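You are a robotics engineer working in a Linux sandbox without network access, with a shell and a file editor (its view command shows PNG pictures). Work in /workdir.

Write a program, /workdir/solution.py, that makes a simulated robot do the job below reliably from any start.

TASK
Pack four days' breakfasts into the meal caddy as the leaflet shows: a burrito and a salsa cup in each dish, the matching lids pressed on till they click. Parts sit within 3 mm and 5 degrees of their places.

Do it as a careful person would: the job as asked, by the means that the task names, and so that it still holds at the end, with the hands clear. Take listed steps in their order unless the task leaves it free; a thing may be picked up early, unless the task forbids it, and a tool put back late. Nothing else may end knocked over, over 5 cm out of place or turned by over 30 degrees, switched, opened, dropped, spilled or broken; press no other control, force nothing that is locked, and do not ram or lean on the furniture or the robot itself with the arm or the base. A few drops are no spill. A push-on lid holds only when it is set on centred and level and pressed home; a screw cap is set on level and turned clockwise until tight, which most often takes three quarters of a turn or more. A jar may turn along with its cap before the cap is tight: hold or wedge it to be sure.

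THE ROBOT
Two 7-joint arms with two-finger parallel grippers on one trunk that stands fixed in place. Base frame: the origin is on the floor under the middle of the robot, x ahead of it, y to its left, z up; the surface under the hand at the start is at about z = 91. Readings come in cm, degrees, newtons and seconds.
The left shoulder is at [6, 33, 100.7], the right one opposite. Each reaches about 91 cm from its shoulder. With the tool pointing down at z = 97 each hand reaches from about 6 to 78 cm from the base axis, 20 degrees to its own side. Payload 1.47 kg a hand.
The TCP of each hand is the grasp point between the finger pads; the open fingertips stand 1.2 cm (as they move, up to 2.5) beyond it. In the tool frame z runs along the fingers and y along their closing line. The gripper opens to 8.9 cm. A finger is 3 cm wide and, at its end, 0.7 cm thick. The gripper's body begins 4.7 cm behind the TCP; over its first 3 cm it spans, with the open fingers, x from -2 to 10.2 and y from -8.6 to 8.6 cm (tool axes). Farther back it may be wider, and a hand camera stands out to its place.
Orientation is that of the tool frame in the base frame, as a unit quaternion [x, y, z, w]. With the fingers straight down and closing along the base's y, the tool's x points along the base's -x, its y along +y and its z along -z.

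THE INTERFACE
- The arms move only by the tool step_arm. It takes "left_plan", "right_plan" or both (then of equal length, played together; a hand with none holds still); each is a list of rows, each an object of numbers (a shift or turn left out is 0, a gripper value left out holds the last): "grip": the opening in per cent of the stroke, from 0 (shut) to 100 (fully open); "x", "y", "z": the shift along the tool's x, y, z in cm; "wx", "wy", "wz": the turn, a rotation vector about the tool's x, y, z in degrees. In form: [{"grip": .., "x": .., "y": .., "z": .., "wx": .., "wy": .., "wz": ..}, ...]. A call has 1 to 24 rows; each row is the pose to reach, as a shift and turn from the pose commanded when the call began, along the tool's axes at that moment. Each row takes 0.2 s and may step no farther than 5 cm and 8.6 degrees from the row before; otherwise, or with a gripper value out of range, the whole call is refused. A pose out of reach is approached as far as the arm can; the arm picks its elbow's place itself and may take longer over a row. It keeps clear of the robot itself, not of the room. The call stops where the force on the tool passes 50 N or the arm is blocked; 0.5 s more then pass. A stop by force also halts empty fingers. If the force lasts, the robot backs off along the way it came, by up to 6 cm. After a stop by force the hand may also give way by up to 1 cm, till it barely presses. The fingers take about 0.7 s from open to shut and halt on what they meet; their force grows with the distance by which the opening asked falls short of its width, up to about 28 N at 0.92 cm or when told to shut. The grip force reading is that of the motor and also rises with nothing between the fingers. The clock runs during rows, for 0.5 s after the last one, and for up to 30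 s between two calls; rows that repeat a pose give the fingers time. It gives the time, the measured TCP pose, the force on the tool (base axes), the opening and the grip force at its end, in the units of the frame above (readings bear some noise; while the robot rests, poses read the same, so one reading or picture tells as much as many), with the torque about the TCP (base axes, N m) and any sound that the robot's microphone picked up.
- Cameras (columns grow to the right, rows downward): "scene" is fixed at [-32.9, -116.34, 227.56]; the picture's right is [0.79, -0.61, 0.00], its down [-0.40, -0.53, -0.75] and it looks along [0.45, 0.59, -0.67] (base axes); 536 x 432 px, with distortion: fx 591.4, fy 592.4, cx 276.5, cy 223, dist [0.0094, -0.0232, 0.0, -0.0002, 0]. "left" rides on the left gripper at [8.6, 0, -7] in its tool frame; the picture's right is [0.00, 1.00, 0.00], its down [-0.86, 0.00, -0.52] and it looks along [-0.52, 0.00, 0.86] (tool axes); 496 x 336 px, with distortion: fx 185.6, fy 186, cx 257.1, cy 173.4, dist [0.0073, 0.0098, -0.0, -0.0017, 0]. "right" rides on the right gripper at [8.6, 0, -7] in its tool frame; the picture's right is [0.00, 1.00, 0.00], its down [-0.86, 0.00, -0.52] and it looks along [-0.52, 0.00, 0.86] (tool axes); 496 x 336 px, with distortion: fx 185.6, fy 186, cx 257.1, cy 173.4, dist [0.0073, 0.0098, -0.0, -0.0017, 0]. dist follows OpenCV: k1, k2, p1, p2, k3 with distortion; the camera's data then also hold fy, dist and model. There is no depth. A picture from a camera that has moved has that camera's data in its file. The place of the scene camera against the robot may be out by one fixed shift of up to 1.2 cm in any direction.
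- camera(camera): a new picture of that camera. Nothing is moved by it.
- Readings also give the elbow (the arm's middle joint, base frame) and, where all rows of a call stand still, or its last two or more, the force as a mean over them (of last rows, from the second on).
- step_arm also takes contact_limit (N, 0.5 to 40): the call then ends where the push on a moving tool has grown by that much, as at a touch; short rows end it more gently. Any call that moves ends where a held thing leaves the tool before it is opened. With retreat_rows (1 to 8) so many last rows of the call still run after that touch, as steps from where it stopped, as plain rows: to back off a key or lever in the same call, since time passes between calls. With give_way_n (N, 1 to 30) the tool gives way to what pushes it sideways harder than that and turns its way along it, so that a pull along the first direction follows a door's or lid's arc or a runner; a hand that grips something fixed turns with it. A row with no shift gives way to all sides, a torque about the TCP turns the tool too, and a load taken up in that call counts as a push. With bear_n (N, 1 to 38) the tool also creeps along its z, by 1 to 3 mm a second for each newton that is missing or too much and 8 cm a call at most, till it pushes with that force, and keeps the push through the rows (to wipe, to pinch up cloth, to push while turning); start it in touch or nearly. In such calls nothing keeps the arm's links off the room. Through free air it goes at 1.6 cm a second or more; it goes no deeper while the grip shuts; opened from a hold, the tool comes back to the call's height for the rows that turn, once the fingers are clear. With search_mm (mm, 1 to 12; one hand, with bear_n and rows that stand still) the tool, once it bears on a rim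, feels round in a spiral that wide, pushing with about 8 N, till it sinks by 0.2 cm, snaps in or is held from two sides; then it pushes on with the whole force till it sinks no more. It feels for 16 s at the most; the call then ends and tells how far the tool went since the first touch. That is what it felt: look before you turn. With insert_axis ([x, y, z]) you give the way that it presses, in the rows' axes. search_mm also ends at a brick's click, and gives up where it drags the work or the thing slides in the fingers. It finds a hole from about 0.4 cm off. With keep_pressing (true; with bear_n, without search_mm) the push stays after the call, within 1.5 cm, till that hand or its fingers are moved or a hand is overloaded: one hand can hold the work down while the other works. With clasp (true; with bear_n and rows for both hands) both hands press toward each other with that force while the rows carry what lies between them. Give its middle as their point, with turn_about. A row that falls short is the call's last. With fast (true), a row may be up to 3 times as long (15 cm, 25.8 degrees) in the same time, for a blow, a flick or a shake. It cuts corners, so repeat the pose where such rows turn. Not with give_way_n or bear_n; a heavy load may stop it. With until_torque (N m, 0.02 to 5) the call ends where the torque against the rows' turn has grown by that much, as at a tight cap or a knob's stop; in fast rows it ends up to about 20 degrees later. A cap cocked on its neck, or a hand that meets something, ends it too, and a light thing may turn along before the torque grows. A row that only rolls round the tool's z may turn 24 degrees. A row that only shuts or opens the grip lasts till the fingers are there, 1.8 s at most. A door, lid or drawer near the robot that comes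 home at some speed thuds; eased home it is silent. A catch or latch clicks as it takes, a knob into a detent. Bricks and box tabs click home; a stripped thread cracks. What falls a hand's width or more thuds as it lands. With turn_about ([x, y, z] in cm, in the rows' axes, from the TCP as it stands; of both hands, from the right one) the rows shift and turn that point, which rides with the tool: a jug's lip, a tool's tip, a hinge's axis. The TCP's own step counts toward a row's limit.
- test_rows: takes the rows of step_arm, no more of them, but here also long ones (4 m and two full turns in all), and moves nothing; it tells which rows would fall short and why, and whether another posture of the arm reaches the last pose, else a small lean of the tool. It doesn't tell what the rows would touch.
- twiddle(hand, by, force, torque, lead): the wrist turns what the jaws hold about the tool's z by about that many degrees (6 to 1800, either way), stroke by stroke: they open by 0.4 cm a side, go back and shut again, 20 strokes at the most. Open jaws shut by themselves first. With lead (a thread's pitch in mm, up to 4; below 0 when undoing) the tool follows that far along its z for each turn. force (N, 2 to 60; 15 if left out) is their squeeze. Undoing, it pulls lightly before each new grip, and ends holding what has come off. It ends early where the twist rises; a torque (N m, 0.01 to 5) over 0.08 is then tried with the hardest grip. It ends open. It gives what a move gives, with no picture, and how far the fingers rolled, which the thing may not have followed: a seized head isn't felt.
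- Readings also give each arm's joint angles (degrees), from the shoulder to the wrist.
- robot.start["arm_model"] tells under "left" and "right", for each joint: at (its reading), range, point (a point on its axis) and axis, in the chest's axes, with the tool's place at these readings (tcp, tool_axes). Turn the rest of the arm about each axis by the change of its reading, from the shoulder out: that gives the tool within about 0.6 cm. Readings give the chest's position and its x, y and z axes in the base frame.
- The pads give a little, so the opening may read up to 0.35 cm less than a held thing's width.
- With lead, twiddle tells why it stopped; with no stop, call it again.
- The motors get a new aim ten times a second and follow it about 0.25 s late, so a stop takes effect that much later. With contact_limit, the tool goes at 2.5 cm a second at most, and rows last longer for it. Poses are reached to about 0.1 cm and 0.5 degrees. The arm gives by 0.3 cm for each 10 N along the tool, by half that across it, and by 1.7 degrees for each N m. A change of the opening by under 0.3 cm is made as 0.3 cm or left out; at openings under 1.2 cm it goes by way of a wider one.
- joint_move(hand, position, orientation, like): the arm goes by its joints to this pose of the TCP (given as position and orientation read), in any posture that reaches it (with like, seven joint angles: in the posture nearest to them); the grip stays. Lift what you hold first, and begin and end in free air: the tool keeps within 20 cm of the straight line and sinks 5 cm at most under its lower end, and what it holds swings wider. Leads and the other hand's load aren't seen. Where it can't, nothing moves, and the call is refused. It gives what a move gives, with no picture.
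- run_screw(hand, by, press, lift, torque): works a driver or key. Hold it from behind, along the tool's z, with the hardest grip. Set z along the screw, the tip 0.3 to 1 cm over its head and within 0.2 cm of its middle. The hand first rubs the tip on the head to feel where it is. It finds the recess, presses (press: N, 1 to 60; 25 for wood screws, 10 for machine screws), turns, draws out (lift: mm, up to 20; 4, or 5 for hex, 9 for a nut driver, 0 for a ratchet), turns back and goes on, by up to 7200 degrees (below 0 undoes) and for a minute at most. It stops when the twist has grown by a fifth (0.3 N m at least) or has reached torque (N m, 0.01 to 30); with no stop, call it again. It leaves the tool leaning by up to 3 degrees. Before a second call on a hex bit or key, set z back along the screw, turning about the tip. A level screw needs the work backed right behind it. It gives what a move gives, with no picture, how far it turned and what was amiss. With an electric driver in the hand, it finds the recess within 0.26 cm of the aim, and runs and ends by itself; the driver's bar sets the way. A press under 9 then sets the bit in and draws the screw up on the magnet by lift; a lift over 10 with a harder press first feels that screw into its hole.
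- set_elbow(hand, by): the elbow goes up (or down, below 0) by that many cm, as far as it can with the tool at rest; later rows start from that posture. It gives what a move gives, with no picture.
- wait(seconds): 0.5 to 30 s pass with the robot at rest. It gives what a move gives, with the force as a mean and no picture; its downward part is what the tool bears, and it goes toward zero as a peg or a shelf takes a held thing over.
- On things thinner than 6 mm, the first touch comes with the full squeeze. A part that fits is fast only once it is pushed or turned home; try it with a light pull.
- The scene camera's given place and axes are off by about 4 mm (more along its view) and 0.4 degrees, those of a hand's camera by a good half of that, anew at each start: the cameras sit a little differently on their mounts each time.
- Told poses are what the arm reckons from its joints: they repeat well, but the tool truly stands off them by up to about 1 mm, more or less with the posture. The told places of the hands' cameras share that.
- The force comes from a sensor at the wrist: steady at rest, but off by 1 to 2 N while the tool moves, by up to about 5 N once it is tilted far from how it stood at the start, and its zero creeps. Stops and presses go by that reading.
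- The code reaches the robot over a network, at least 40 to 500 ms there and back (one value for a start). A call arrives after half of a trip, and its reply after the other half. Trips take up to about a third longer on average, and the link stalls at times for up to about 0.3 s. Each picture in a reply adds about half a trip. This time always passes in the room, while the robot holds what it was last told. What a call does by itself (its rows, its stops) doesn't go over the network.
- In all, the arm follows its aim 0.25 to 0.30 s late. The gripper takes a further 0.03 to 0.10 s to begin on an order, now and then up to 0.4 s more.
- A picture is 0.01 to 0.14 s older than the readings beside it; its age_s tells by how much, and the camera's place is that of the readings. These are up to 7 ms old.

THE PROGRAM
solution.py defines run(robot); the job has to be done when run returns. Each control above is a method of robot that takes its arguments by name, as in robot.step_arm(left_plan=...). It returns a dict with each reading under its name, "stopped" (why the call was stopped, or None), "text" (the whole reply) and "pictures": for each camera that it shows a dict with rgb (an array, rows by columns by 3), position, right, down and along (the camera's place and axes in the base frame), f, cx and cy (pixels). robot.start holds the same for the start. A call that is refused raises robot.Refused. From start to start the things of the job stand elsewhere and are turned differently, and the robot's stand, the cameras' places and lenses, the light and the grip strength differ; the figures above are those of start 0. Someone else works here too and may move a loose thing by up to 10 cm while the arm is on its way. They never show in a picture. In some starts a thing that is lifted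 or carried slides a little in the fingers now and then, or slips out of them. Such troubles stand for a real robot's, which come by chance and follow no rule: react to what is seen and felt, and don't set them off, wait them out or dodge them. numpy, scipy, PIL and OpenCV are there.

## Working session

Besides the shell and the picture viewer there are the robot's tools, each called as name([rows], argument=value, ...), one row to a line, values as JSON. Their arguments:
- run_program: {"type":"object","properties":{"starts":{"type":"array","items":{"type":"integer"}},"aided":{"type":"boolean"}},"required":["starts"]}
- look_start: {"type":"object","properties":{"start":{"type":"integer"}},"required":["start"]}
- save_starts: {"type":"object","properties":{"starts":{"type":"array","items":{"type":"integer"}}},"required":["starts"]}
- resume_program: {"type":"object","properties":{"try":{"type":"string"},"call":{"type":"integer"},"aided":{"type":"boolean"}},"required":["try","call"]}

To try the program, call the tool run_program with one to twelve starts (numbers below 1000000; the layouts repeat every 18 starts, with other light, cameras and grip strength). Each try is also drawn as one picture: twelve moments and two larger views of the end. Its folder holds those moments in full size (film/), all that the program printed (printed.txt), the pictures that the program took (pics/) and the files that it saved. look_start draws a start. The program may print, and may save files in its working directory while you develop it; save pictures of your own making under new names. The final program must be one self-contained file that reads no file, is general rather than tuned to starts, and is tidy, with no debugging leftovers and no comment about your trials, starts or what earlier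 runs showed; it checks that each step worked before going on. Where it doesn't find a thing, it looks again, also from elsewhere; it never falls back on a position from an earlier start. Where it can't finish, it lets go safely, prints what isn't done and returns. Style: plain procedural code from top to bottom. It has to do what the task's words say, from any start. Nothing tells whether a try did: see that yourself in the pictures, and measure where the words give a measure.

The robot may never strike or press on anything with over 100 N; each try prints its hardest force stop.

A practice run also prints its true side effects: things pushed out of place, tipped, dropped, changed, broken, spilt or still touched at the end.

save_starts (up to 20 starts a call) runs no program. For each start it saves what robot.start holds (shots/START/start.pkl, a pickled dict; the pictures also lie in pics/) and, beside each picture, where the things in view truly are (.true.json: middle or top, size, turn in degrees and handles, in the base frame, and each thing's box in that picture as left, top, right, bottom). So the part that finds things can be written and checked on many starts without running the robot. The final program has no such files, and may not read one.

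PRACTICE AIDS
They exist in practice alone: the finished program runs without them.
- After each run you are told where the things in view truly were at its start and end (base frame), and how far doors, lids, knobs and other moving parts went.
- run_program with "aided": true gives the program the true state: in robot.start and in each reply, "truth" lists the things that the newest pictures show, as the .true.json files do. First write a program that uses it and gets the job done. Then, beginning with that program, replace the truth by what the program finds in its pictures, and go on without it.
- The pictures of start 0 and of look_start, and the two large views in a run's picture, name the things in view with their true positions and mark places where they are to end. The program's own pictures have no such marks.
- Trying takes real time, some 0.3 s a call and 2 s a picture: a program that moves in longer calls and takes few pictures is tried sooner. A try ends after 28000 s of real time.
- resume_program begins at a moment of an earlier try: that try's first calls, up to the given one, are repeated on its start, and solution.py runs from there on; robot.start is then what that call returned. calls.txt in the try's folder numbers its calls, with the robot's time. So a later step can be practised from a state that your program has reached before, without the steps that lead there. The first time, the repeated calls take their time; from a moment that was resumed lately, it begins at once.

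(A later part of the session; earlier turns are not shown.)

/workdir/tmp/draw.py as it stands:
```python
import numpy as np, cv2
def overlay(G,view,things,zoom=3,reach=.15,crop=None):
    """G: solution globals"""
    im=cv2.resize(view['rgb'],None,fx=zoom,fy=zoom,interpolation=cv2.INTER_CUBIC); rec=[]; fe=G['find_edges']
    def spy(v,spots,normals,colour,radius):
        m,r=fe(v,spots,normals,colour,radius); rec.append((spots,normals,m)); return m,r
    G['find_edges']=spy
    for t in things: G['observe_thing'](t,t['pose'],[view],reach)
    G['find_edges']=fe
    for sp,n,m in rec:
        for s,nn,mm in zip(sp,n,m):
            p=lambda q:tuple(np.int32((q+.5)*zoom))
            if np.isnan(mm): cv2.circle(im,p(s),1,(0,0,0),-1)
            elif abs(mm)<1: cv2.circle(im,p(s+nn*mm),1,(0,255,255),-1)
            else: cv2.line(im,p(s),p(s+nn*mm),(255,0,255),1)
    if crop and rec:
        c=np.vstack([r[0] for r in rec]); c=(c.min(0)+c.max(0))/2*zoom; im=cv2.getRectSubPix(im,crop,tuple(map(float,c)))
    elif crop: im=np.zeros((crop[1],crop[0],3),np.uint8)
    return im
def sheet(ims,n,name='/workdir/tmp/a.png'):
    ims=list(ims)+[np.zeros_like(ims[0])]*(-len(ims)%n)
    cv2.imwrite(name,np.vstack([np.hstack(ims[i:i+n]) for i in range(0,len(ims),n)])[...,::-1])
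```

```bash
cd /workdir && cat src/c_motion.py
```

```text
# ---------------------------------------------------------------- moving

def tool_at(place, heading, tilt):
    """The tool pointing down with its camera toward the heading, leant so that the camera rises."""
    return frame(place, (0, 0, heading)) @ frame(turn=(0, -tilt, 0)) @ frame(turn=(180, 0, 0))


def tool_now(hand):
    turn = Rotation.from_quat(world["reading"][hand + "_orientation"]).as_rotvec(degrees=True)
    return frame(world["reading"][hand + "_position"], turn)


def shoulder(hand):
    return np.array([6, 33 * SIDE[hand], 100.7])


def bearing(hand, tools):
    way = tools[..., :3, 3] - shoulder(hand)
    return np.degrees(np.arctan2(way[..., 1], way[..., 0]))


def wrist_roll(hand, tools):
    """About what the last joint reads with the tool in these poses."""
    return SIDE[hand] * wrapped(yaw_of(tools) + 180 - bearing(hand, tools))


def spare_reach(hand, tools):
    """How much farther the arm could stretch."""
    axis = tools[..., :3, 2]
    way = shoulder(hand) - tools[..., :3, 3] + 24.68 * axis
    along = (way * axis).sum(-1)
    return 64.88 - np.hypot(along, norm(way - along[..., None] * axis, axis=-1) - 7.6)


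def path_through(hand, stops, step, turn=7.5):
    """Poses from the first stop through the others, with the wrist turning the way it can."""
    poses = []
    for a, b, length in zip(stops, stops[1:], np.broadcast_to(step, len(stops) - 1)):
        swing = bearing(hand, b) - bearing(hand, a) + SIDE[hand] * (wrist_roll(hand, b) - wrist_roll(hand, a))
        lean = offset(frame(turn=(0, 0, swing)) @ a, b)[3:]
        way = b[:3, 3] - a[:3, 3]
        count = int(max(norm(way) / length, np.hypot(swing, norm(lean)) / turn)) + 1
        for share in np.arange(1, count + 1) / count:
            poses.append(frame(turn=(0, 0, swing * share)) @ a @ frame(turn=lean * share))
            poses[-1][:3, 3] = a[:3, 3] + way * share
    return poses


def rows_for(hand, poses, gap=None):
    grip = {} if gap is None else {"grip": float(min(100, 100 * gap / STROKE))}
    steps = [offset(tool_now(hand), pose).tolist() for pose in poses]
    return {hand + "_plan": [dict(zip(("x", "y", "z", "wx", "wy", "wz"), step), **grip) for step in steps]}


def note(hand, reply):
    """Keeps the readings of a reply; raises RuntimeError if it ended other than by a touch."""
    world["reading"] = reply
    if world["held"]:
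        world["held"]["pose"] = tool_now(hand) @ world["in hand"]
    if any("out of reach" in key for key in reply):
        raise RuntimeError("the arm fell short")
    if reply["stopped"] and "as much as was asked" not in reply["stopped"]:
        raise RuntimeError(reply["stopped"])


def move(hand, stops, gap=None, step=4.5, touch=None):
    """Takes the tool through the stops; False if it ends early at a touch of that many newtons."""
    poses = path_through(hand, [tool_now(hand)] + stops, step)
    guard = {"contact_limit": touch} if touch else {}
    for first in range(0, len(poses), 24):
        note(hand, world["robot"].step_arm(**rows_for(hand, poses[first:first + 24], gap), **guard))
        if world["reading"]["stopped"]:
            return False
    return True


def set_gap(hand, gap):
    """Moves the fingers alone and gives the opening that they reach."""
    note(hand, world["robot"].step_arm(**{hand + "_plan": [{"grip": float(100 * gap / STROKE)}]}))
    return world["reading"][hand + "_finger_gap"]


def in_reach(hand, stops):
    poses = path_through(hand, [tool_now(hand)] + stops, 200, 75)
    return "every row is in reach" in world["robot"].test_rows(**rows_for(hand, poses[:24]))["text"]


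def clearance(points, *leave_out):
    """How far each point is from the counter, the wall, the leaflet and the things."""
    x, y = world["leaflet"]
    up, back = points[..., 2] - COUNTER, points[..., 0] - x
    leaflet = np.maximum(0.5 * up - 0.866 * back - 1, np.abs(points[..., 1] - y) - 24)
    room = np.minimum(np.minimum(up, 18 - back), np.maximum(leaflet, up - 28))
    for thing in others(*leave_out):
        local = (points - thing["pose"][:3, 3]) @ thing["pose"][:3, :3]
        near = (np.abs(local) < np.add(SIZES[thing["kind"]], 3)).all(-1)
        rows = boxes(thing["kind"])
        beyond = np.abs(local[near][:, None] - rows[:, :3]) - rows[:, 3:]
        distance = norm(np.maximum(beyond, 0), axis=2) + np.minimum(beyond.max(2), 0)
        room[near] = np.minimum(room[near], distance.min(1))
    return room


def foot_points(kind):
    w, l, h = SIZES[kind]
    return grid(np.linspace(-w, w, 3), np.linspace(-l, l, 9), (0, h))


def route(hand, start, end, gap, load=None, in_hand=None):
    """Stops from start to end that keep the hand and its load clear of all else."""
    points = hand_points(gap)
    if load:
        points = np.r_[points, carried(in_hand, foot_points(load["kind"]))]
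    best, best_room = None, -np.inf
    for up, back in sorted(grid((0, 1, 2, 4, 7, 11), (0, 3, 6, 10, 15, 20)).tolist(), key=lambda p: 3 * p[0] + p[1]):
        stops = [start.copy(), end.copy()]
        for stop in stops:
            stop[0, 3] = min(stop[0, 3], max(start[0, 3], end[0, 3]) - back)
            stop[2, 3] = max(start[2, 3], end[2, 3]) + up
        room = clearance(carried(np.array(path_through(hand, stops, 2)), points), load).min()
        if room > best_room + 0.2:
            best, best_room = stops, room
        if best_room > 1.2:
            break
    return best + [end]


def travel(hand, end, gap=None):
    opening = gap or world["reading"][hand + "_finger_gap"]
    move(hand, route(hand, tool_now(hand), end, opening, world["held"], world["in hand"]), gap)


def straighten(hand, pose):
    """Goes to a pose in free air by the joints, into a posture with the elbow over the arm's line."""
    like = [float(-SIDE[hand] * bearing(hand, pose)), -15, 0, 110, 0, 60, float(wrist_roll(hand, pose))]
    try:
        note(hand, world["robot"].joint_move(hand=hand, position=pose[:3, 3].tolist(), like=like,
                                             orientation=Rotation.from_matrix(pose[:3, :3]).as_quat().tolist()))
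    except world["robot"].Refused:
        move(hand, [pose])


def park(hand):
    rest = tool_at((44, 48 * SIDE[hand], COUNTER + 25), 0, 31)
    if norm(offset(tool_now(hand), rest)) > 2:
        travel(hand, rest)
        straighten(hand, rest)


def make_way_for(hand):
    park("left" if hand == "right" else "right")


def snapshot(hand):
    return make_view(hand, world["robot"].camera(camera=hand)["pictures"][hand])


def look_down_on(hand, x, y, height):
    """A picture from straight above that spot, or as near to it as the arm safely gets."""
    pose = tool_at((np.clip(x - 4, 32, world["leaflet"][0] - 2), y, COUNTER + height), 0, 31)
    while spare_reach(hand, pose) < 4:
        pose[:2, 3] += 0.03 * (shoulder(hand) - pose[:3, 3])[:2]
    make_way_for(hand)
    travel(hand, pose, STROKE)
    return snapshot(hand)


# ---------------------------------------------------------------- planning grips

# The width between the pads, how much less is asked for, and for each way of gripping how high
# above the foot the fingers end and how far above that they bear.
GRIPS = {"dish": (5.4, 0.5, ((0.6, 1.1),)), "burrito": (4.24, 0.17, ((1.1, 0.7), (1.75, 0.3))),
         "cup": (4.38, 0.25, ((2.15, 1.1),)), "lid": (5.4, 0.45, ((1.25, 1.1),))}
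TILTS = (-20, -10, 0, 10, 18, 25, 32, 39, 46, 53)


def grips_for(kind):
    """Tool poses in a thing's frame, as an array by turn about its axis and by style, and the
    styles: tilt, shift along the thing, and height of the fingers' ends."""
    if kind not in world["grips"]:
        width, _, depths = GRIPS[kind]
        shifts = (0, -2.5, 2.5) if kind in ("dish", "lid") else (0,)
        styles = [(tilt, shift, *depth) for tilt in TILTS for shift in shifts for depth in depths]
        poses = []
        for tilt, shift, low, bearing_at in styles:
            pose, slope = tool_at((0, 0, 0), 90, tilt), np.tan(np.radians(max(abs(tilt), 0.01)))
            side = 1 if tilt >= 0 else -1
            ahead = min(bearing_at / slope, 3 * np.hypot(1, slope) - bearing_at * slope)
            corner = (0, shift - side * (ahead - bearing_at * slope) / 2, low)
            pose[:3, 3] = corner - pose[:3, :3] @ (-1.5 * side, 0, fingertip(width))
            poses.append(pose)
        spins = np.array([frame(turn=(0, 0, a)) for a in range(0, 360, 15 if kind == "cup" else 180)])
        world["grips"][kind] = spins[:, None] @ np.array(poses), np.array(styles)
    return world["grips"][kind]


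def opening_for(thing, tool):
    """The widest useful opening at which the fingers fit in beside the thing."""
    for margin in (1.6, 1.2, 0.9):
        gap = GRIPS[thing["kind"]][0] + margin
        if clearance(carried(tool, hand_points(gap)), thing).min() > 0.25 * margin:
            return gap
    return GRIPS[thing["kind"]][0] + 0.6


def grip_costs(thing, pose, in_dish=False, with_room=True):
    """How awkward each grip is with the thing in this pose, by hand, turn and style."""
    grips, styles = grips_for(thing["kind"])
    tools = pose @ grips
    if in_dish and thing["kind"] == "burrito":
        tools[..., 2, 3] += 2.2 - styles[:, 2]
    cost = (styles[:, 0] / 22) ** 2 + (styles[:, 0] < 0) + np.abs(styles[:, 1]) + 12 * (styles[:, 2] - styles[0, 2])
    if with_room:
        room = clearance(carried(tools, hand_points(GRIPS[thing["kind"]][0] + 0.6)), thing).min(-1)
        cost = cost + 12 * ramp(room, 0.35, -0.15) + 300 * ramp(room, -0.15, -2)
    costs = []
    for hand in SIDE:
        spare, roll = spare_reach(hand, shifted(tools, z=HOVER + 1)), np.abs(wrist_roll(hand, tools))
        costs.append(cost + 4 * ramp(spare, 3.5, 0.7) + 4 * ramp(spare, 40, 48) + roll / 150
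                     + 5 * ramp(roll, 148, 168) + np.where((spare < 0.7) | (spare > 48) | (roll > 168), np.inf, 0))
    return np.array(costs)


def plans_to(thing, start, goal, in_dish, with_room=True):
    """Ways of taking a thing from start to goal in one go, the easiest first."""
    grips, styles = grips_for(thing["kind"])
    taking, putting = grip_costs(thing, start, False, with_room), grip_costs(thing, goal, in_dish, with_room)
    cost = taking[:, :, None] + putting[:, None]
    if thing["kind"] in ("dish", "lid"):
        cost[:, (0, 1), (1, 0)] = np.inf
    plans = []
    for hand, take, put, style in zip(*np.unravel_index(np.argsort(cost, None)[:10], cost.shape)):
        plans.append({"cost": cost[hand, take, put, style], "hand": list(SIDE)[hand], "grip": grips[take, style],
                      "spin": grips[put, style] @ inv(grips[take, style]), "low": styles[style, 2],
                      "spot": None if in_dish else goal})
    return plans


def free_spots(thing):
    """Poses on the bare counter with room round them, the nearest to the thing first."""
    yaws = [0] if thing["kind"] == "cup" else range(0, 360, 30)
    low, high = world["counter"]
    cells = grid(np.arange(low[0] + 3, high[0], 3), np.arange(low[1] + 3, high[1], 3))
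    spots = np.array([frame((x, y, COUNTER), (0, 0, yaw)) for x, y in cells for yaw in yaws])
    feet = carried(spots, foot_points(thing["kind"])[::2] * (1.5, 1.05, 0) + (0, 0, 1))
    on_counter = ((feet[..., :2] > low - 2) & (feet[..., :2] < high + 2)).all((1, 2))
    spots = spots[on_counter & (clearance(feet, thing).min(-1) > 0.9)]
    return sorted(spots, key=lambda spot: apart(spot, thing["pose"]))


def plans_by_way_of_counter(thing):
    """Plans for setting a thing down where a second grip can take it to its place."""
    def legs(spot, with_room):
        first = plans_to(thing, thing["pose"], spot, False, with_room)[0]
        second = plans_to(thing, spot, place_of(thing), True, with_room)[0]
        detour = apart(spot, thing["pose"]) + apart(spot, place_of(thing))
        return {**first, "cost": first["cost"] + second["cost"] + detour / 30 + 12}

    spots = sorted(free_spots(thing), key=lambda spot: legs(spot, False)["cost"])
    return [legs(spot, True) for spot in spots[:25]]


def goal_of(thing, plan):
    return (place_of(thing) if plan["spot"] is None else plan["spot"]) @ plan["spin"]


def choose_plan(thing):
    """The easiest plan that the arm says it can follow."""
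    plans = plans_to(thing, thing["pose"], place_of(thing), True)
    for second_round in (False, True):
        if second_round or plans[0]["cost"] > 14:
            plans = sorted(plans[:10] + plans_by_way_of_counter(thing), key=lambda plan: plan["cost"])
        for plan in (p for p in plans[:14] if p["cost"] < 100):
            hand, gap = plan["hand"], GRIPS[thing["kind"]][0]
            take, put = thing["pose"] @ plan["grip"], goal_of(thing, plan) @ plan["grip"]
            above = shifted(take, z=HOVER)
            make_way_for(hand)
            if in_reach(hand, route(hand, tool_now(hand), above, gap) + [take]
                        + route(hand, above, shifted(put, z=HOVER), gap, thing, inv(plan["grip"])) + [put]):
                return plan
            park(hand)
    raise RuntimeError("no grip can reach it")
```

```bash
cd /workdir && cat src/d_job.py; cat tmp/devtail.py; cat tmp/lg; cat tmp/replay.py; cat tmp/st.py; ls runs; ls runs/009_start0
```

```text
# ---------------------------------------------------------------- the job

def name_of(thing):
    return thing["kind"] if thing["day"] is None else DAYS[thing["day"]] + " " + thing["kind"]


def survey():
    """Looks over the counter with both hands, trues up the cameras and finds all the things."""
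    views = [make_view(hand, world["reading"]["pictures"][hand]) for hand in SIDE]
    middle = []
    for hand, side in SIDE.items():
        straighten(hand, tool_at((44, 48 * side, COUNTER + 25), 0, 31))
        views.append(snapshot(hand))
    for hand, side in SIDE.items():
        for x, y in ((60, 42), (57, 15)):
            move(hand, [tool_at((x, y * side, COUNTER + 25), 0, 31)], STROKE)
            views.append(snapshot(hand))
        middle.append(views[-1])
    calibrate(views, (0.8, 0.5, 0.3, 0.15))
    for thing in world["things"]:
        find(thing, views)
    calibrate(views, (0.6, 0.4, 0.25, 0.15, 0.1))
    for thing in world["things"]:
        if thing["lost"]:
            find(thing, views)
    world["leaflet"] = find_leaflet(middle)
    if world["leaflet"] is None or not others():
        raise RuntimeError("the counter doesn't show the things of the job")
    feet = np.vstack([carried(t["pose"], foot_points(t["kind"])) for t in others()])
    world["counter"] = feet[:, :2].min(0), feet[:, :2].max(0)


def search(thing):
    """Looks for a lost thing from above: first round its last place, then over the whole counter."""
    before = thing["pose"]
    stations = [(x, y, 24) for x, y in ((46, 0), (46, 45), (64, 45), (62, 0), (64, -45), (46, -45))]
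    if before is not None:
        x, y = before[:2, 3]
        stations = [(x, y, 14), (x - 5, y + 7, 16), (x + 5, y - 7, 20)] + stations
    views = []
    for x, y, height in stations:
        if not views or abs(y) > 30:
            hand = "left" if y > 0 else "right"
        views = views[-2:] + [look_down_on(hand, x, y, height)]
        take_in(views[-1])
        if find(thing, views[-1:]) or len(views) > 1 and thing["day"] is not None and find_fallen(thing, views):
            if thing["kind"] == "caddy" and before is not None:
                shift_contents(before)
            return
    thing["tries"] += 3
    raise RuntimeError("the " + name_of(thing) + " can't be found")


def is_in_place(thing, tolerance):
    if thing["lost"]:
        return False
    goal = place_of(thing)
    middle = frame((0, 0, SIZES[thing["kind"]][2] / 2))
    error = offset(goal @ middle, thing["pose"] @ middle)
    turn = abs(wrapped(yaw_of(thing["pose"]) - yaw_of(goal)))
    turn = {"cup": 0, "burrito": min(turn, 180 - turn)}.get(thing["kind"], turn)
    return norm(error[:2]) < tolerance and abs(error[2]) < 0.4 and turn < 3.5 and thing["pose"][2, 2] > 0.997


def pick_up(thing):
    """Takes a thing after a close look, and gives the plan; None if the look calls for a new plan."""
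    plan = choose_plan(thing)
    hand, planned = plan["hand"], thing["pose"]
    width, squeeze, _ = GRIPS[thing["kind"]]
    travel(hand, shifted(planned @ plan["grip"], z=HOVER), width + 1.6)
    view = snapshot(hand)
    take_in(view)
    if thing["lost"]:
        return None
    orient(thing, [view])
    change = offset(planned, thing["pose"])
    tool = thing["pose"] @ plan["grip"]
    gap = opening_for(thing, tool)
    if norm(change[:3]) > 1 or norm(change[3:]) > 6:
        return None
    if not move(hand, [shifted(tool, z=HOVER - 1), tool], gap, step=0.5, touch=4):
        thing["lost"] = True
        raise RuntimeError("the fingers met something on the way down")
    reached = set_gap(hand, width - squeeze)
    if not width - squeeze + 0.05 < reached < width + 0.3:
        thing["lost"] = True
        raise RuntimeError("the fingers didn't close on it")
    world.update({"held": thing, "hand": hand, "in hand": inv(tool_now(hand)) @ thing["pose"]})
    world["in hand"][1, 3] = 0
    move(hand, [shifted(tool, z=HOVER)], step=2.5)
    return plan


def line_up(thing, plan):
    """Brings the held thing over its goal, as both show in one picture; gives the tool's goal."""
    hand, caddy = plan["hand"], the("caddy")
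    for _ in range(5):
        aim = goal_of(thing, plan) @ inv(world["in hand"])
        if caddy["lost"] and plan["spot"] is None:
            before = caddy["pose"]
            if find(caddy, [look_down_on(hand, *before[:2, 3], 22)]):
                shift_contents(before)
            continue
        travel(hand, shifted(aim, z=HOVER))
        view = snapshot(hand)
        if not fit_held(thing, view):
            raise RuntimeError("it doesn't show between the fingers")
        take_in(view)
        tool = goal_of(thing, plan) @ inv(world["in hand"])
        change = offset(aim, tool)
        if norm(change[:3]) < 1 and norm(change[3:]) < 4 and not (caddy["lost"] and plan["spot"] is None):
            return tool
    raise RuntimeError("it can't be lined up with its place")


def lower(thing, plan, tool):
    """Lowers the held thing gently; gives how far above its seat it came to rest."""
    hand = plan["hand"]
    last = 1.95 - plan["low"] if thing["kind"] == "burrito" and plan["spot"] is None else -0.3
    rest = max(last, 0)
    if move(hand, [shifted(tool, z=HOVER - 1), shifted(tool, z=rest + 1.1)], step=0.5, touch=4):
        move(hand, [shifted(tool, z=rest + 0.8), shifted(tool, z=last)], step=0.12, touch=2)
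    return tool_now(hand)[2, 3] - tool[2, 3] - rest


def let_go(hand, thing):
    world["held"] = None
    set_gap(hand, min(opening_for(thing, shifted(tool_now(hand), z=0.5)), GRIPS[thing["kind"]][0] + 1.2))
    move(hand, [shifted(tool_now(hand), z=HOVER)])


def put_down(thing, plan):
    """Sets the held thing in its place, anew if it catches on an edge, and looks how it lies."""
    hand = plan["hand"]
    for x, y in ((0, 0), (0, 0), (0, 0.13), (0, -0.13), (0.12, 0), (-0.12, 0), (0, 0)):
        tool = line_up(thing, plan)
        tool = shifted(tool, *goal_of(thing, plan)[:3, :2] @ (x, y))
        if lower(thing, plan, tool) < (0.27 if thing["kind"] == "lid" else 0.45) or plan["spot"] is not None:
            break
        move(hand, [shifted(tool, z=HOVER)])
    else:
        lower(thing, plan, tool)
    let_go(hand, thing)
    inspect(thing, snapshot(hand))


def inspect(thing, view):
    world["fresh"] = thing
    take_in(view)
    world["fresh"] = None
    fit_put(thing, view)


def press(lid):
    """Presses on the middle of a lid with the fingertips till it clicks."""
    choices = []
    for heading, tilt in grid(range(-90, 91, 15), (0, 15, 25, 35, 45, 52)):
        tool = lid["pose"] @ tool_at((0, 0, 3.4), heading - yaw_of(lid["pose"]) // 90 * 90, tilt)
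        tool = tool @ frame((1.5 * (tilt > 0), 0, -fingertip(1.5)))
        room = clearance(carried(tool, hand_points(1.5)), lid).min()
        for hand in SIDE:
            cost = (tilt / 22) ** 2 + norm(offset(tool_now(hand), tool)) / 20 + 50 * (room < -0.2)
            choices.append((cost + 3 * max(3.5 - spare_reach(hand, shifted(tool, z=3)), 0), hand, tool))
    _, hand, tool = min(choices, key=lambda choice: choice[0])
    make_way_for(hand)
    travel(hand, shifted(tool, z=2), 1.5)
    for force in (24, 33):
        move(hand, [shifted(tool, z=0.4), shifted(tool, z=-1.5)], step=(0.5, 0.12), touch=force)
        lid["clicked"] = "snap" in str(world["reading"].get("heard"))
        if lid["clicked"]:
            break
    move(hand, [shifted(tool, z=3)])


def recover():
    """After a mishap: sets down what is still held, opens the fingers and lifts the hands clear."""
    thing, hand = world["held"], world["hand"]
    if thing:
        width, squeeze, _ = GRIPS[thing["kind"]]
        try:
            note(hand, world["robot"].wait(seconds=0.5))
            if world["reading"][hand + "_finger_gap"] > width - squeeze / 2:
                set_aside(hand, thing)
        except (RuntimeError, world["robot"].Refused) as trouble:
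            print(name_of(thing) + ":", trouble)
        thing["lost"], world["held"] = True, None
    for hand in SIDE:
        if tool_now(hand)[2, 3] < COUNTER + 12:
            try:
                set_gap(hand, min(world["reading"][hand + "_finger_gap"] + 0.9, STROKE))
                move(hand, [shifted(tool_now(hand), z=HOVER)])
            except (RuntimeError, world["robot"].Refused) as trouble:
                print(hand, "hand:", trouble)


def set_aside(hand, thing):
    """Lowers a held thing onto the nearest free spot that the hand can reach, or else where it is."""
    move(hand, [shifted(tool_now(hand), z=max(COUNTER + 7 - thing["pose"][2, 3], 0))])
    for spot in free_spots(thing):
        spin = frame(turn=(0, 0, yaw_of(thing["pose"]) if thing["kind"] == "cup" else 0))
        tool = spot @ spin @ inv(world["in hand"])
        if (abs(wrist_roll(hand, tool)) < 150 and 2 < spare_reach(hand, shifted(tool, z=HOVER)) < 44
                and clearance(carried(tool, hand_points(6.5)), thing).min() > 0.2):
            travel(hand, shifted(tool, z=HOVER))
            break
    move(hand, [shifted(tool_now(hand), z=COUNTER - 0.5 - thing["pose"][2, 3])], step=0.25, touch=2.5)


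def work_on(thing):
    """One go at a part: find it, move it toward its place, and press it on if it is a lid."""
    for needed in (the("caddy"), thing):
        if needed["lost"]:
            search(needed)
    tolerance = min(0.19 + 0.015 * thing["tries"], 0.28)
    if not is_in_place(thing, tolerance) or thing["kind"] == "lid":
        plan = pick_up(thing)
        if plan is None:
            return
        put_down(thing, plan)
    if is_in_place(thing, tolerance):
        if thing["kind"] == "lid":
            press(thing)
        thing["packed"] = thing["kind"] != "lid" or thing["clicked"]


def check_caddy():
    """Looks at the caddy from above and marks the parts that no longer sit right."""
    caddy = the("caddy")
    hand = min(SIDE, key=lambda h: apart(tool_now(h), caddy["pose"]))
    view = look_down_on(hand, caddy["pose"][0, 3] - 3, caddy["pose"][1, 3], 17)
    take_in(view)
    for thing in world["things"]:
        if thing["packed"] and not the("lid", thing["day"])["packed"] and not caddy["lost"]:
            fit_put(thing, view)
            thing["packed"] = is_in_place(thing, 0.35)


def waiting(kind):
    """The parts of a step that aren't packed yet but can be."""
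    earlier = list(STEPS)[:list(STEPS).index(kind)]
    return [t for t in world["things"] if t["kind"] == kind and not t["packed"] and t["tries"] < 10
            and all(the(k, t["day"])["packed"] for k in (earlier if kind == "lid" else earlier[:1]))]


def difficulty(thing):
    if thing["lost"] or the("caddy")["lost"]:
        return -1
    return plans_to(thing, thing["pose"], place_of(thing), True)[0]["cost"] - 20 * (thing["tries"] > 0)


def pack():
    while True:
        parts = next((waiting(kind) for kind in STEPS if waiting(kind)), None)
        if parts is None:
            return
        thing = min(parts, key=difficulty)
        thing["tries"] += 1
        try:
            work_on(thing)
            if not waiting(thing["kind"]):
                check_caddy()
        except (RuntimeError, world["robot"].Refused) as trouble:
            print(name_of(thing) + ":", trouble)
            recover()


def run(robot):
    world.clear()
    world.update({"robot": robot, "reading": robot.start, "held": None, "hand": None, "in hand": None,
                  "fresh": None, "grips": {}})
    world["told mount"] = {h: inv(tool_now(h)) @ camera_pose(robot.start["pictures"][h]) for h in SIDE}
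    world["mount"] = dict(world["told mount"])
    parts = [new_thing(kind, colour, day) for kind in STEPS for day, colour in enumerate(STEPS[kind])]
    world["things"] = [new_thing("caddy", "white"), new_thing("tray", "red")] + parts
    try:
        survey()
        pack()
        for hand in SIDE:
            park(hand)
    except (RuntimeError, robot.Refused) as trouble:
        print("Stopped:", trouble)
        recover()
    missing = [name_of(part) for part in parts if not part["packed"]]
    print("Not done: " + ", ".join(missing) if missing else "All four breakfasts are packed and their lids clicked.")


# ---- development logging
import pickle, time, traceback, zlib
np.set_printoptions(suppress=True, precision=2, linewidth=200)
_run = run
_D = {}
def _P(*a): print('%6.1f' % world['reading']['time_s'], *a, file=_D['out'], flush=True)
def _pp(T): return 'None' if T is None else '(%.2f %.2f %.2f y%.1f t%.1f)' % (*T[:2, 3], T[2, 3] - 91, yaw_of(T), np.degrees(np.arccos(min(1, abs(T[2, 2])))))
def _wrap(name, after, before=None):
    f = globals().get(name)
    if f is None: return
    def g(*a, **k):
        b = before(*a) if before else None; _D['fits'] = _D.get('fits', [])[-40:]; n = _D['n'] = _D.get('n', 0)
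        r = f(*a, **k)
        try: after(r, b, ' '.join(_D['fits'][len(_D['fits']) - min(_D['n'] - n, 6):]), *a)
        except Exception as e: _P('logerr', name, repr(e))
        return r
    globals()[name] = g
def _fit(r, b, f, *a): _D['fits'].append('%.2f/%.2f' % tuple(r[1:3])); _D['n'] += 1
def _tr(t):
    tr = _D.get('truth')
    if not tr or t['pose'] is None: return ''
    c = carried(t['pose'], np.array([[0, 0, SIZES[t['kind']][2] / 2]]))[0]
    x = [x for x in tr if x['name'].split()[-1] == t['kind'] and norm(x['centre'] - c) < 4]
    return 'est-true %s dyaw %.1f tilt %s' % (c - x[0]['centre'], wrapped(yaw_of(t['pose']) - x[0]['yaw']), x[0]['tilt']) if x else ''
_wrap('fit', _fit)
_wrap('find', lambda r, b, f, t, *a: _P('find', name_of(t), r, _pp(t['pose']), f, 's%.2f' % t['sense'], _tr(t)))
_wrap('find_fallen', lambda r, b, f, t, *a: _P('FALLEN', name_of(t), r, _pp(t['pose']), f, _tr(t)))
_wrap('follow', lambda r, b, f, t, v: (t['lost'] or apart(b, t['pose']) > .25 or apart(b, v['tool']) < 4 or t['kind'] == 'caddy' and apart(b, t['pose']) > .06) and _P('  follow', name_of(t), 'LOST' * t['lost'], offset(b, t['pose'])[[0, 1, 5]], f, _tr(t)), lambda t, v: t['pose'])
_wrap('fit_held', lambda r, b, f, t, v: _P('  held', name_of(t), r, offset(b, world['in hand']), f, _tr(t)), lambda *a: world['in hand'])
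_wrap('fit_put', lambda r, b, f, t, v: _P('  put', name_of(t), 'LOST' * bool(t['lost']), offset(place_of(t), t['pose']), f, _tr(t)))
_wrap('choose_plan', lambda r, b, f, t: _P('PLAN', name_of(t), 'try', t['tries'], r['hand'], 'cost %.1f' % r['cost'], 'take', _pp(t['pose'] @ r['grip']), 'put', _pp(goal_of(t, r) @ r['grip']), 'RELAY' * (r['spot'] is not None)))
_wrap('in_reach', lambda r, b, f, h, s: r or _P('  UNREACHABLE', _D['last']['text'][:260], world['reading'][h + '_joint angles']))
_wrap('set_gap', lambda r, b, f, h, g: _P('  gap %.2f -> %.2f' % (g, r), world['reading'][h + '_grip_force'], 'N'))
_wrap('lower', lambda r, b, f, t, p, tool: _P('  lower', np.round(r, 2), 'touch' if world['reading']['stopped'] else 'free', offset(tool, tool_now(p['hand']))))
_wrap('press', lambda r, b, f, t: _P('  press', t['clicked']))
_wrap('survey', lambda r, b, f: _P('leaflet', np.array(world['leaflet']), *[offset(world['told mount'][h], world['mount'][h]) for h in SIDE]))
_wrap('recover', lambda *a: None, lambda: _P('RECOVER', traceback.format_exc().strip().splitlines()[-1][:300]))
class _Rec:
    def __init__(s, robot): s.r = robot; s.start = robot.start; s.Refused = robot.Refused; s.log = [robot.start]; s.n = 0
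    def __getattr__(s, name):
        def g(**k):
            try: r = getattr(s.r, name)(**k)
            except s.Refused as e: s.log.append((name, k, str(e))); _P('REFUSED', name, str(e)[:200]); raise
            s.log.append((name, k, r)); _D['last'] = r
            if r.get('truth'): _D['truth'] = r['truth']['things'] if isinstance(r['truth'], dict) else r['truth']
            if name == 'camera': s.n += 1; _P('  pic', s.n, 'call', len(s.log) - 1)
            if r.get('heard'): _P('  HEARD', r['heard'])
            return r
        return g
def run(robot, out=None):
    _D['out'] = out or open('out.txt', 'w'); rec = _Rec(robot)
    try: _run(rec)
    finally:
        if out is None: open('rec.pkz', 'wb').write(zlib.compress(pickle.dumps(rec.log), 1))
#!/bin/sh
# lg run t0 t1 [grep -v pattern]
awk -v a=$2 -v b=$3 '$1>=a && $1<=b' /workdir/runs/$1/out.txt | grep -v "logerr\|${4:-XXXX}" | sed -e 's/  */ /g' -e 's/est-true/e/' -e 's/-0\. /0 /g' -e 's/ 0\. / 0 /g' -e 's/\[ /[/g' -e 's/\([ \/[-]\)0\./\1./g' | cut -c1-170
"""replay.py run code maxpics : replays recorded replies, dumps world state at each picture to runs/<run>/states.pkl"""
import sys,pickle,zlib,copy,io
run,code,mx=sys.argv[1],sys.argv[2],int(sys.argv[3])
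G={}; exec(open(code).read(),G)
log=pickle.loads(zlib.decompress(open(f'/workdir/runs/{run}/rec.pkz','rb').read())); states=[]
class R:
    start=log[0]; i=0
    class Refused(Exception): pass
    def __getattr__(s,name):
        def g(**k):
            R.i+=1; n,kk,r=log[R.i]
            if n!=name: print('diverged',R.i); raise SystemExit
            if name=='camera':
                w=G['world']; states.append(copy.deepcopy({k:v for k,v in w.items() if k not in('robot','grips','reading')})|{'reading':{k:v for k,v in w['reading'].items() if k!='pictures'},'call':R.i})
                for t in states[-1]['things']: t.pop('faces')
                if len(states)>=mx: raise SystemExit
            if isinstance(r,str): raise R.Refused(r)
            return r
        return g
try: G['run'](R(),io.StringIO())
finally: pickle.dump(states,open(f'/workdir/runs/{run}/states.pkl','wb'))
"""exec this: gives solution globals + at(run,pic) -> view with world restored as before that picture"""
import sys,pickle,zlib,copy,time; sys.path.insert(0,'/workdir/tmp')
exec(open('/workdir/tmp/clean.py').read())
from draw import overlay,sheet
np.set_printoptions(suppress=True,precision=2,linewidth=200)
_C={}
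def rec(run):
    if _C.get('run')!=run: _C.update(run=run,log=pickle.loads(zlib.decompress(open(f'/workdir/runs/{run}/rec.pkz','rb').read())),states=pickle.load(open(f'/workdir/runs/{run}/states.pkl','rb')))
    return _C['log'],_C['states']
def at(run,pic):
    log,states=rec(run); world.clear(); world.update(copy.deepcopy(states[pic-1]),grips={})
    for t in world['things']:
        for k,v in new_thing(t['kind'],t['colour'],t['day']).items(): t.setdefault(k,v)
    n,k,r=log[world['call']]; tr=r.get('truth'); world['truth']=tr['things'] if isinstance(tr,dict) else tr
    return make_view(k['camera'],r['pictures'][k['camera']])
def ov(view,things,**k): return overlay(globals(),view,things,**k)
002_start10
003_start0
004_start5
005_start13
006_start13
007_start13
008_start18
008_start20
008_start21
008_start22
008_start26
008_start28
009_start0
009_start10
009_start2
009_start8
calls.txt
film
film.png
out.txt
pics
printed.txt
rec.pkz
solution.py
states.pkl
```

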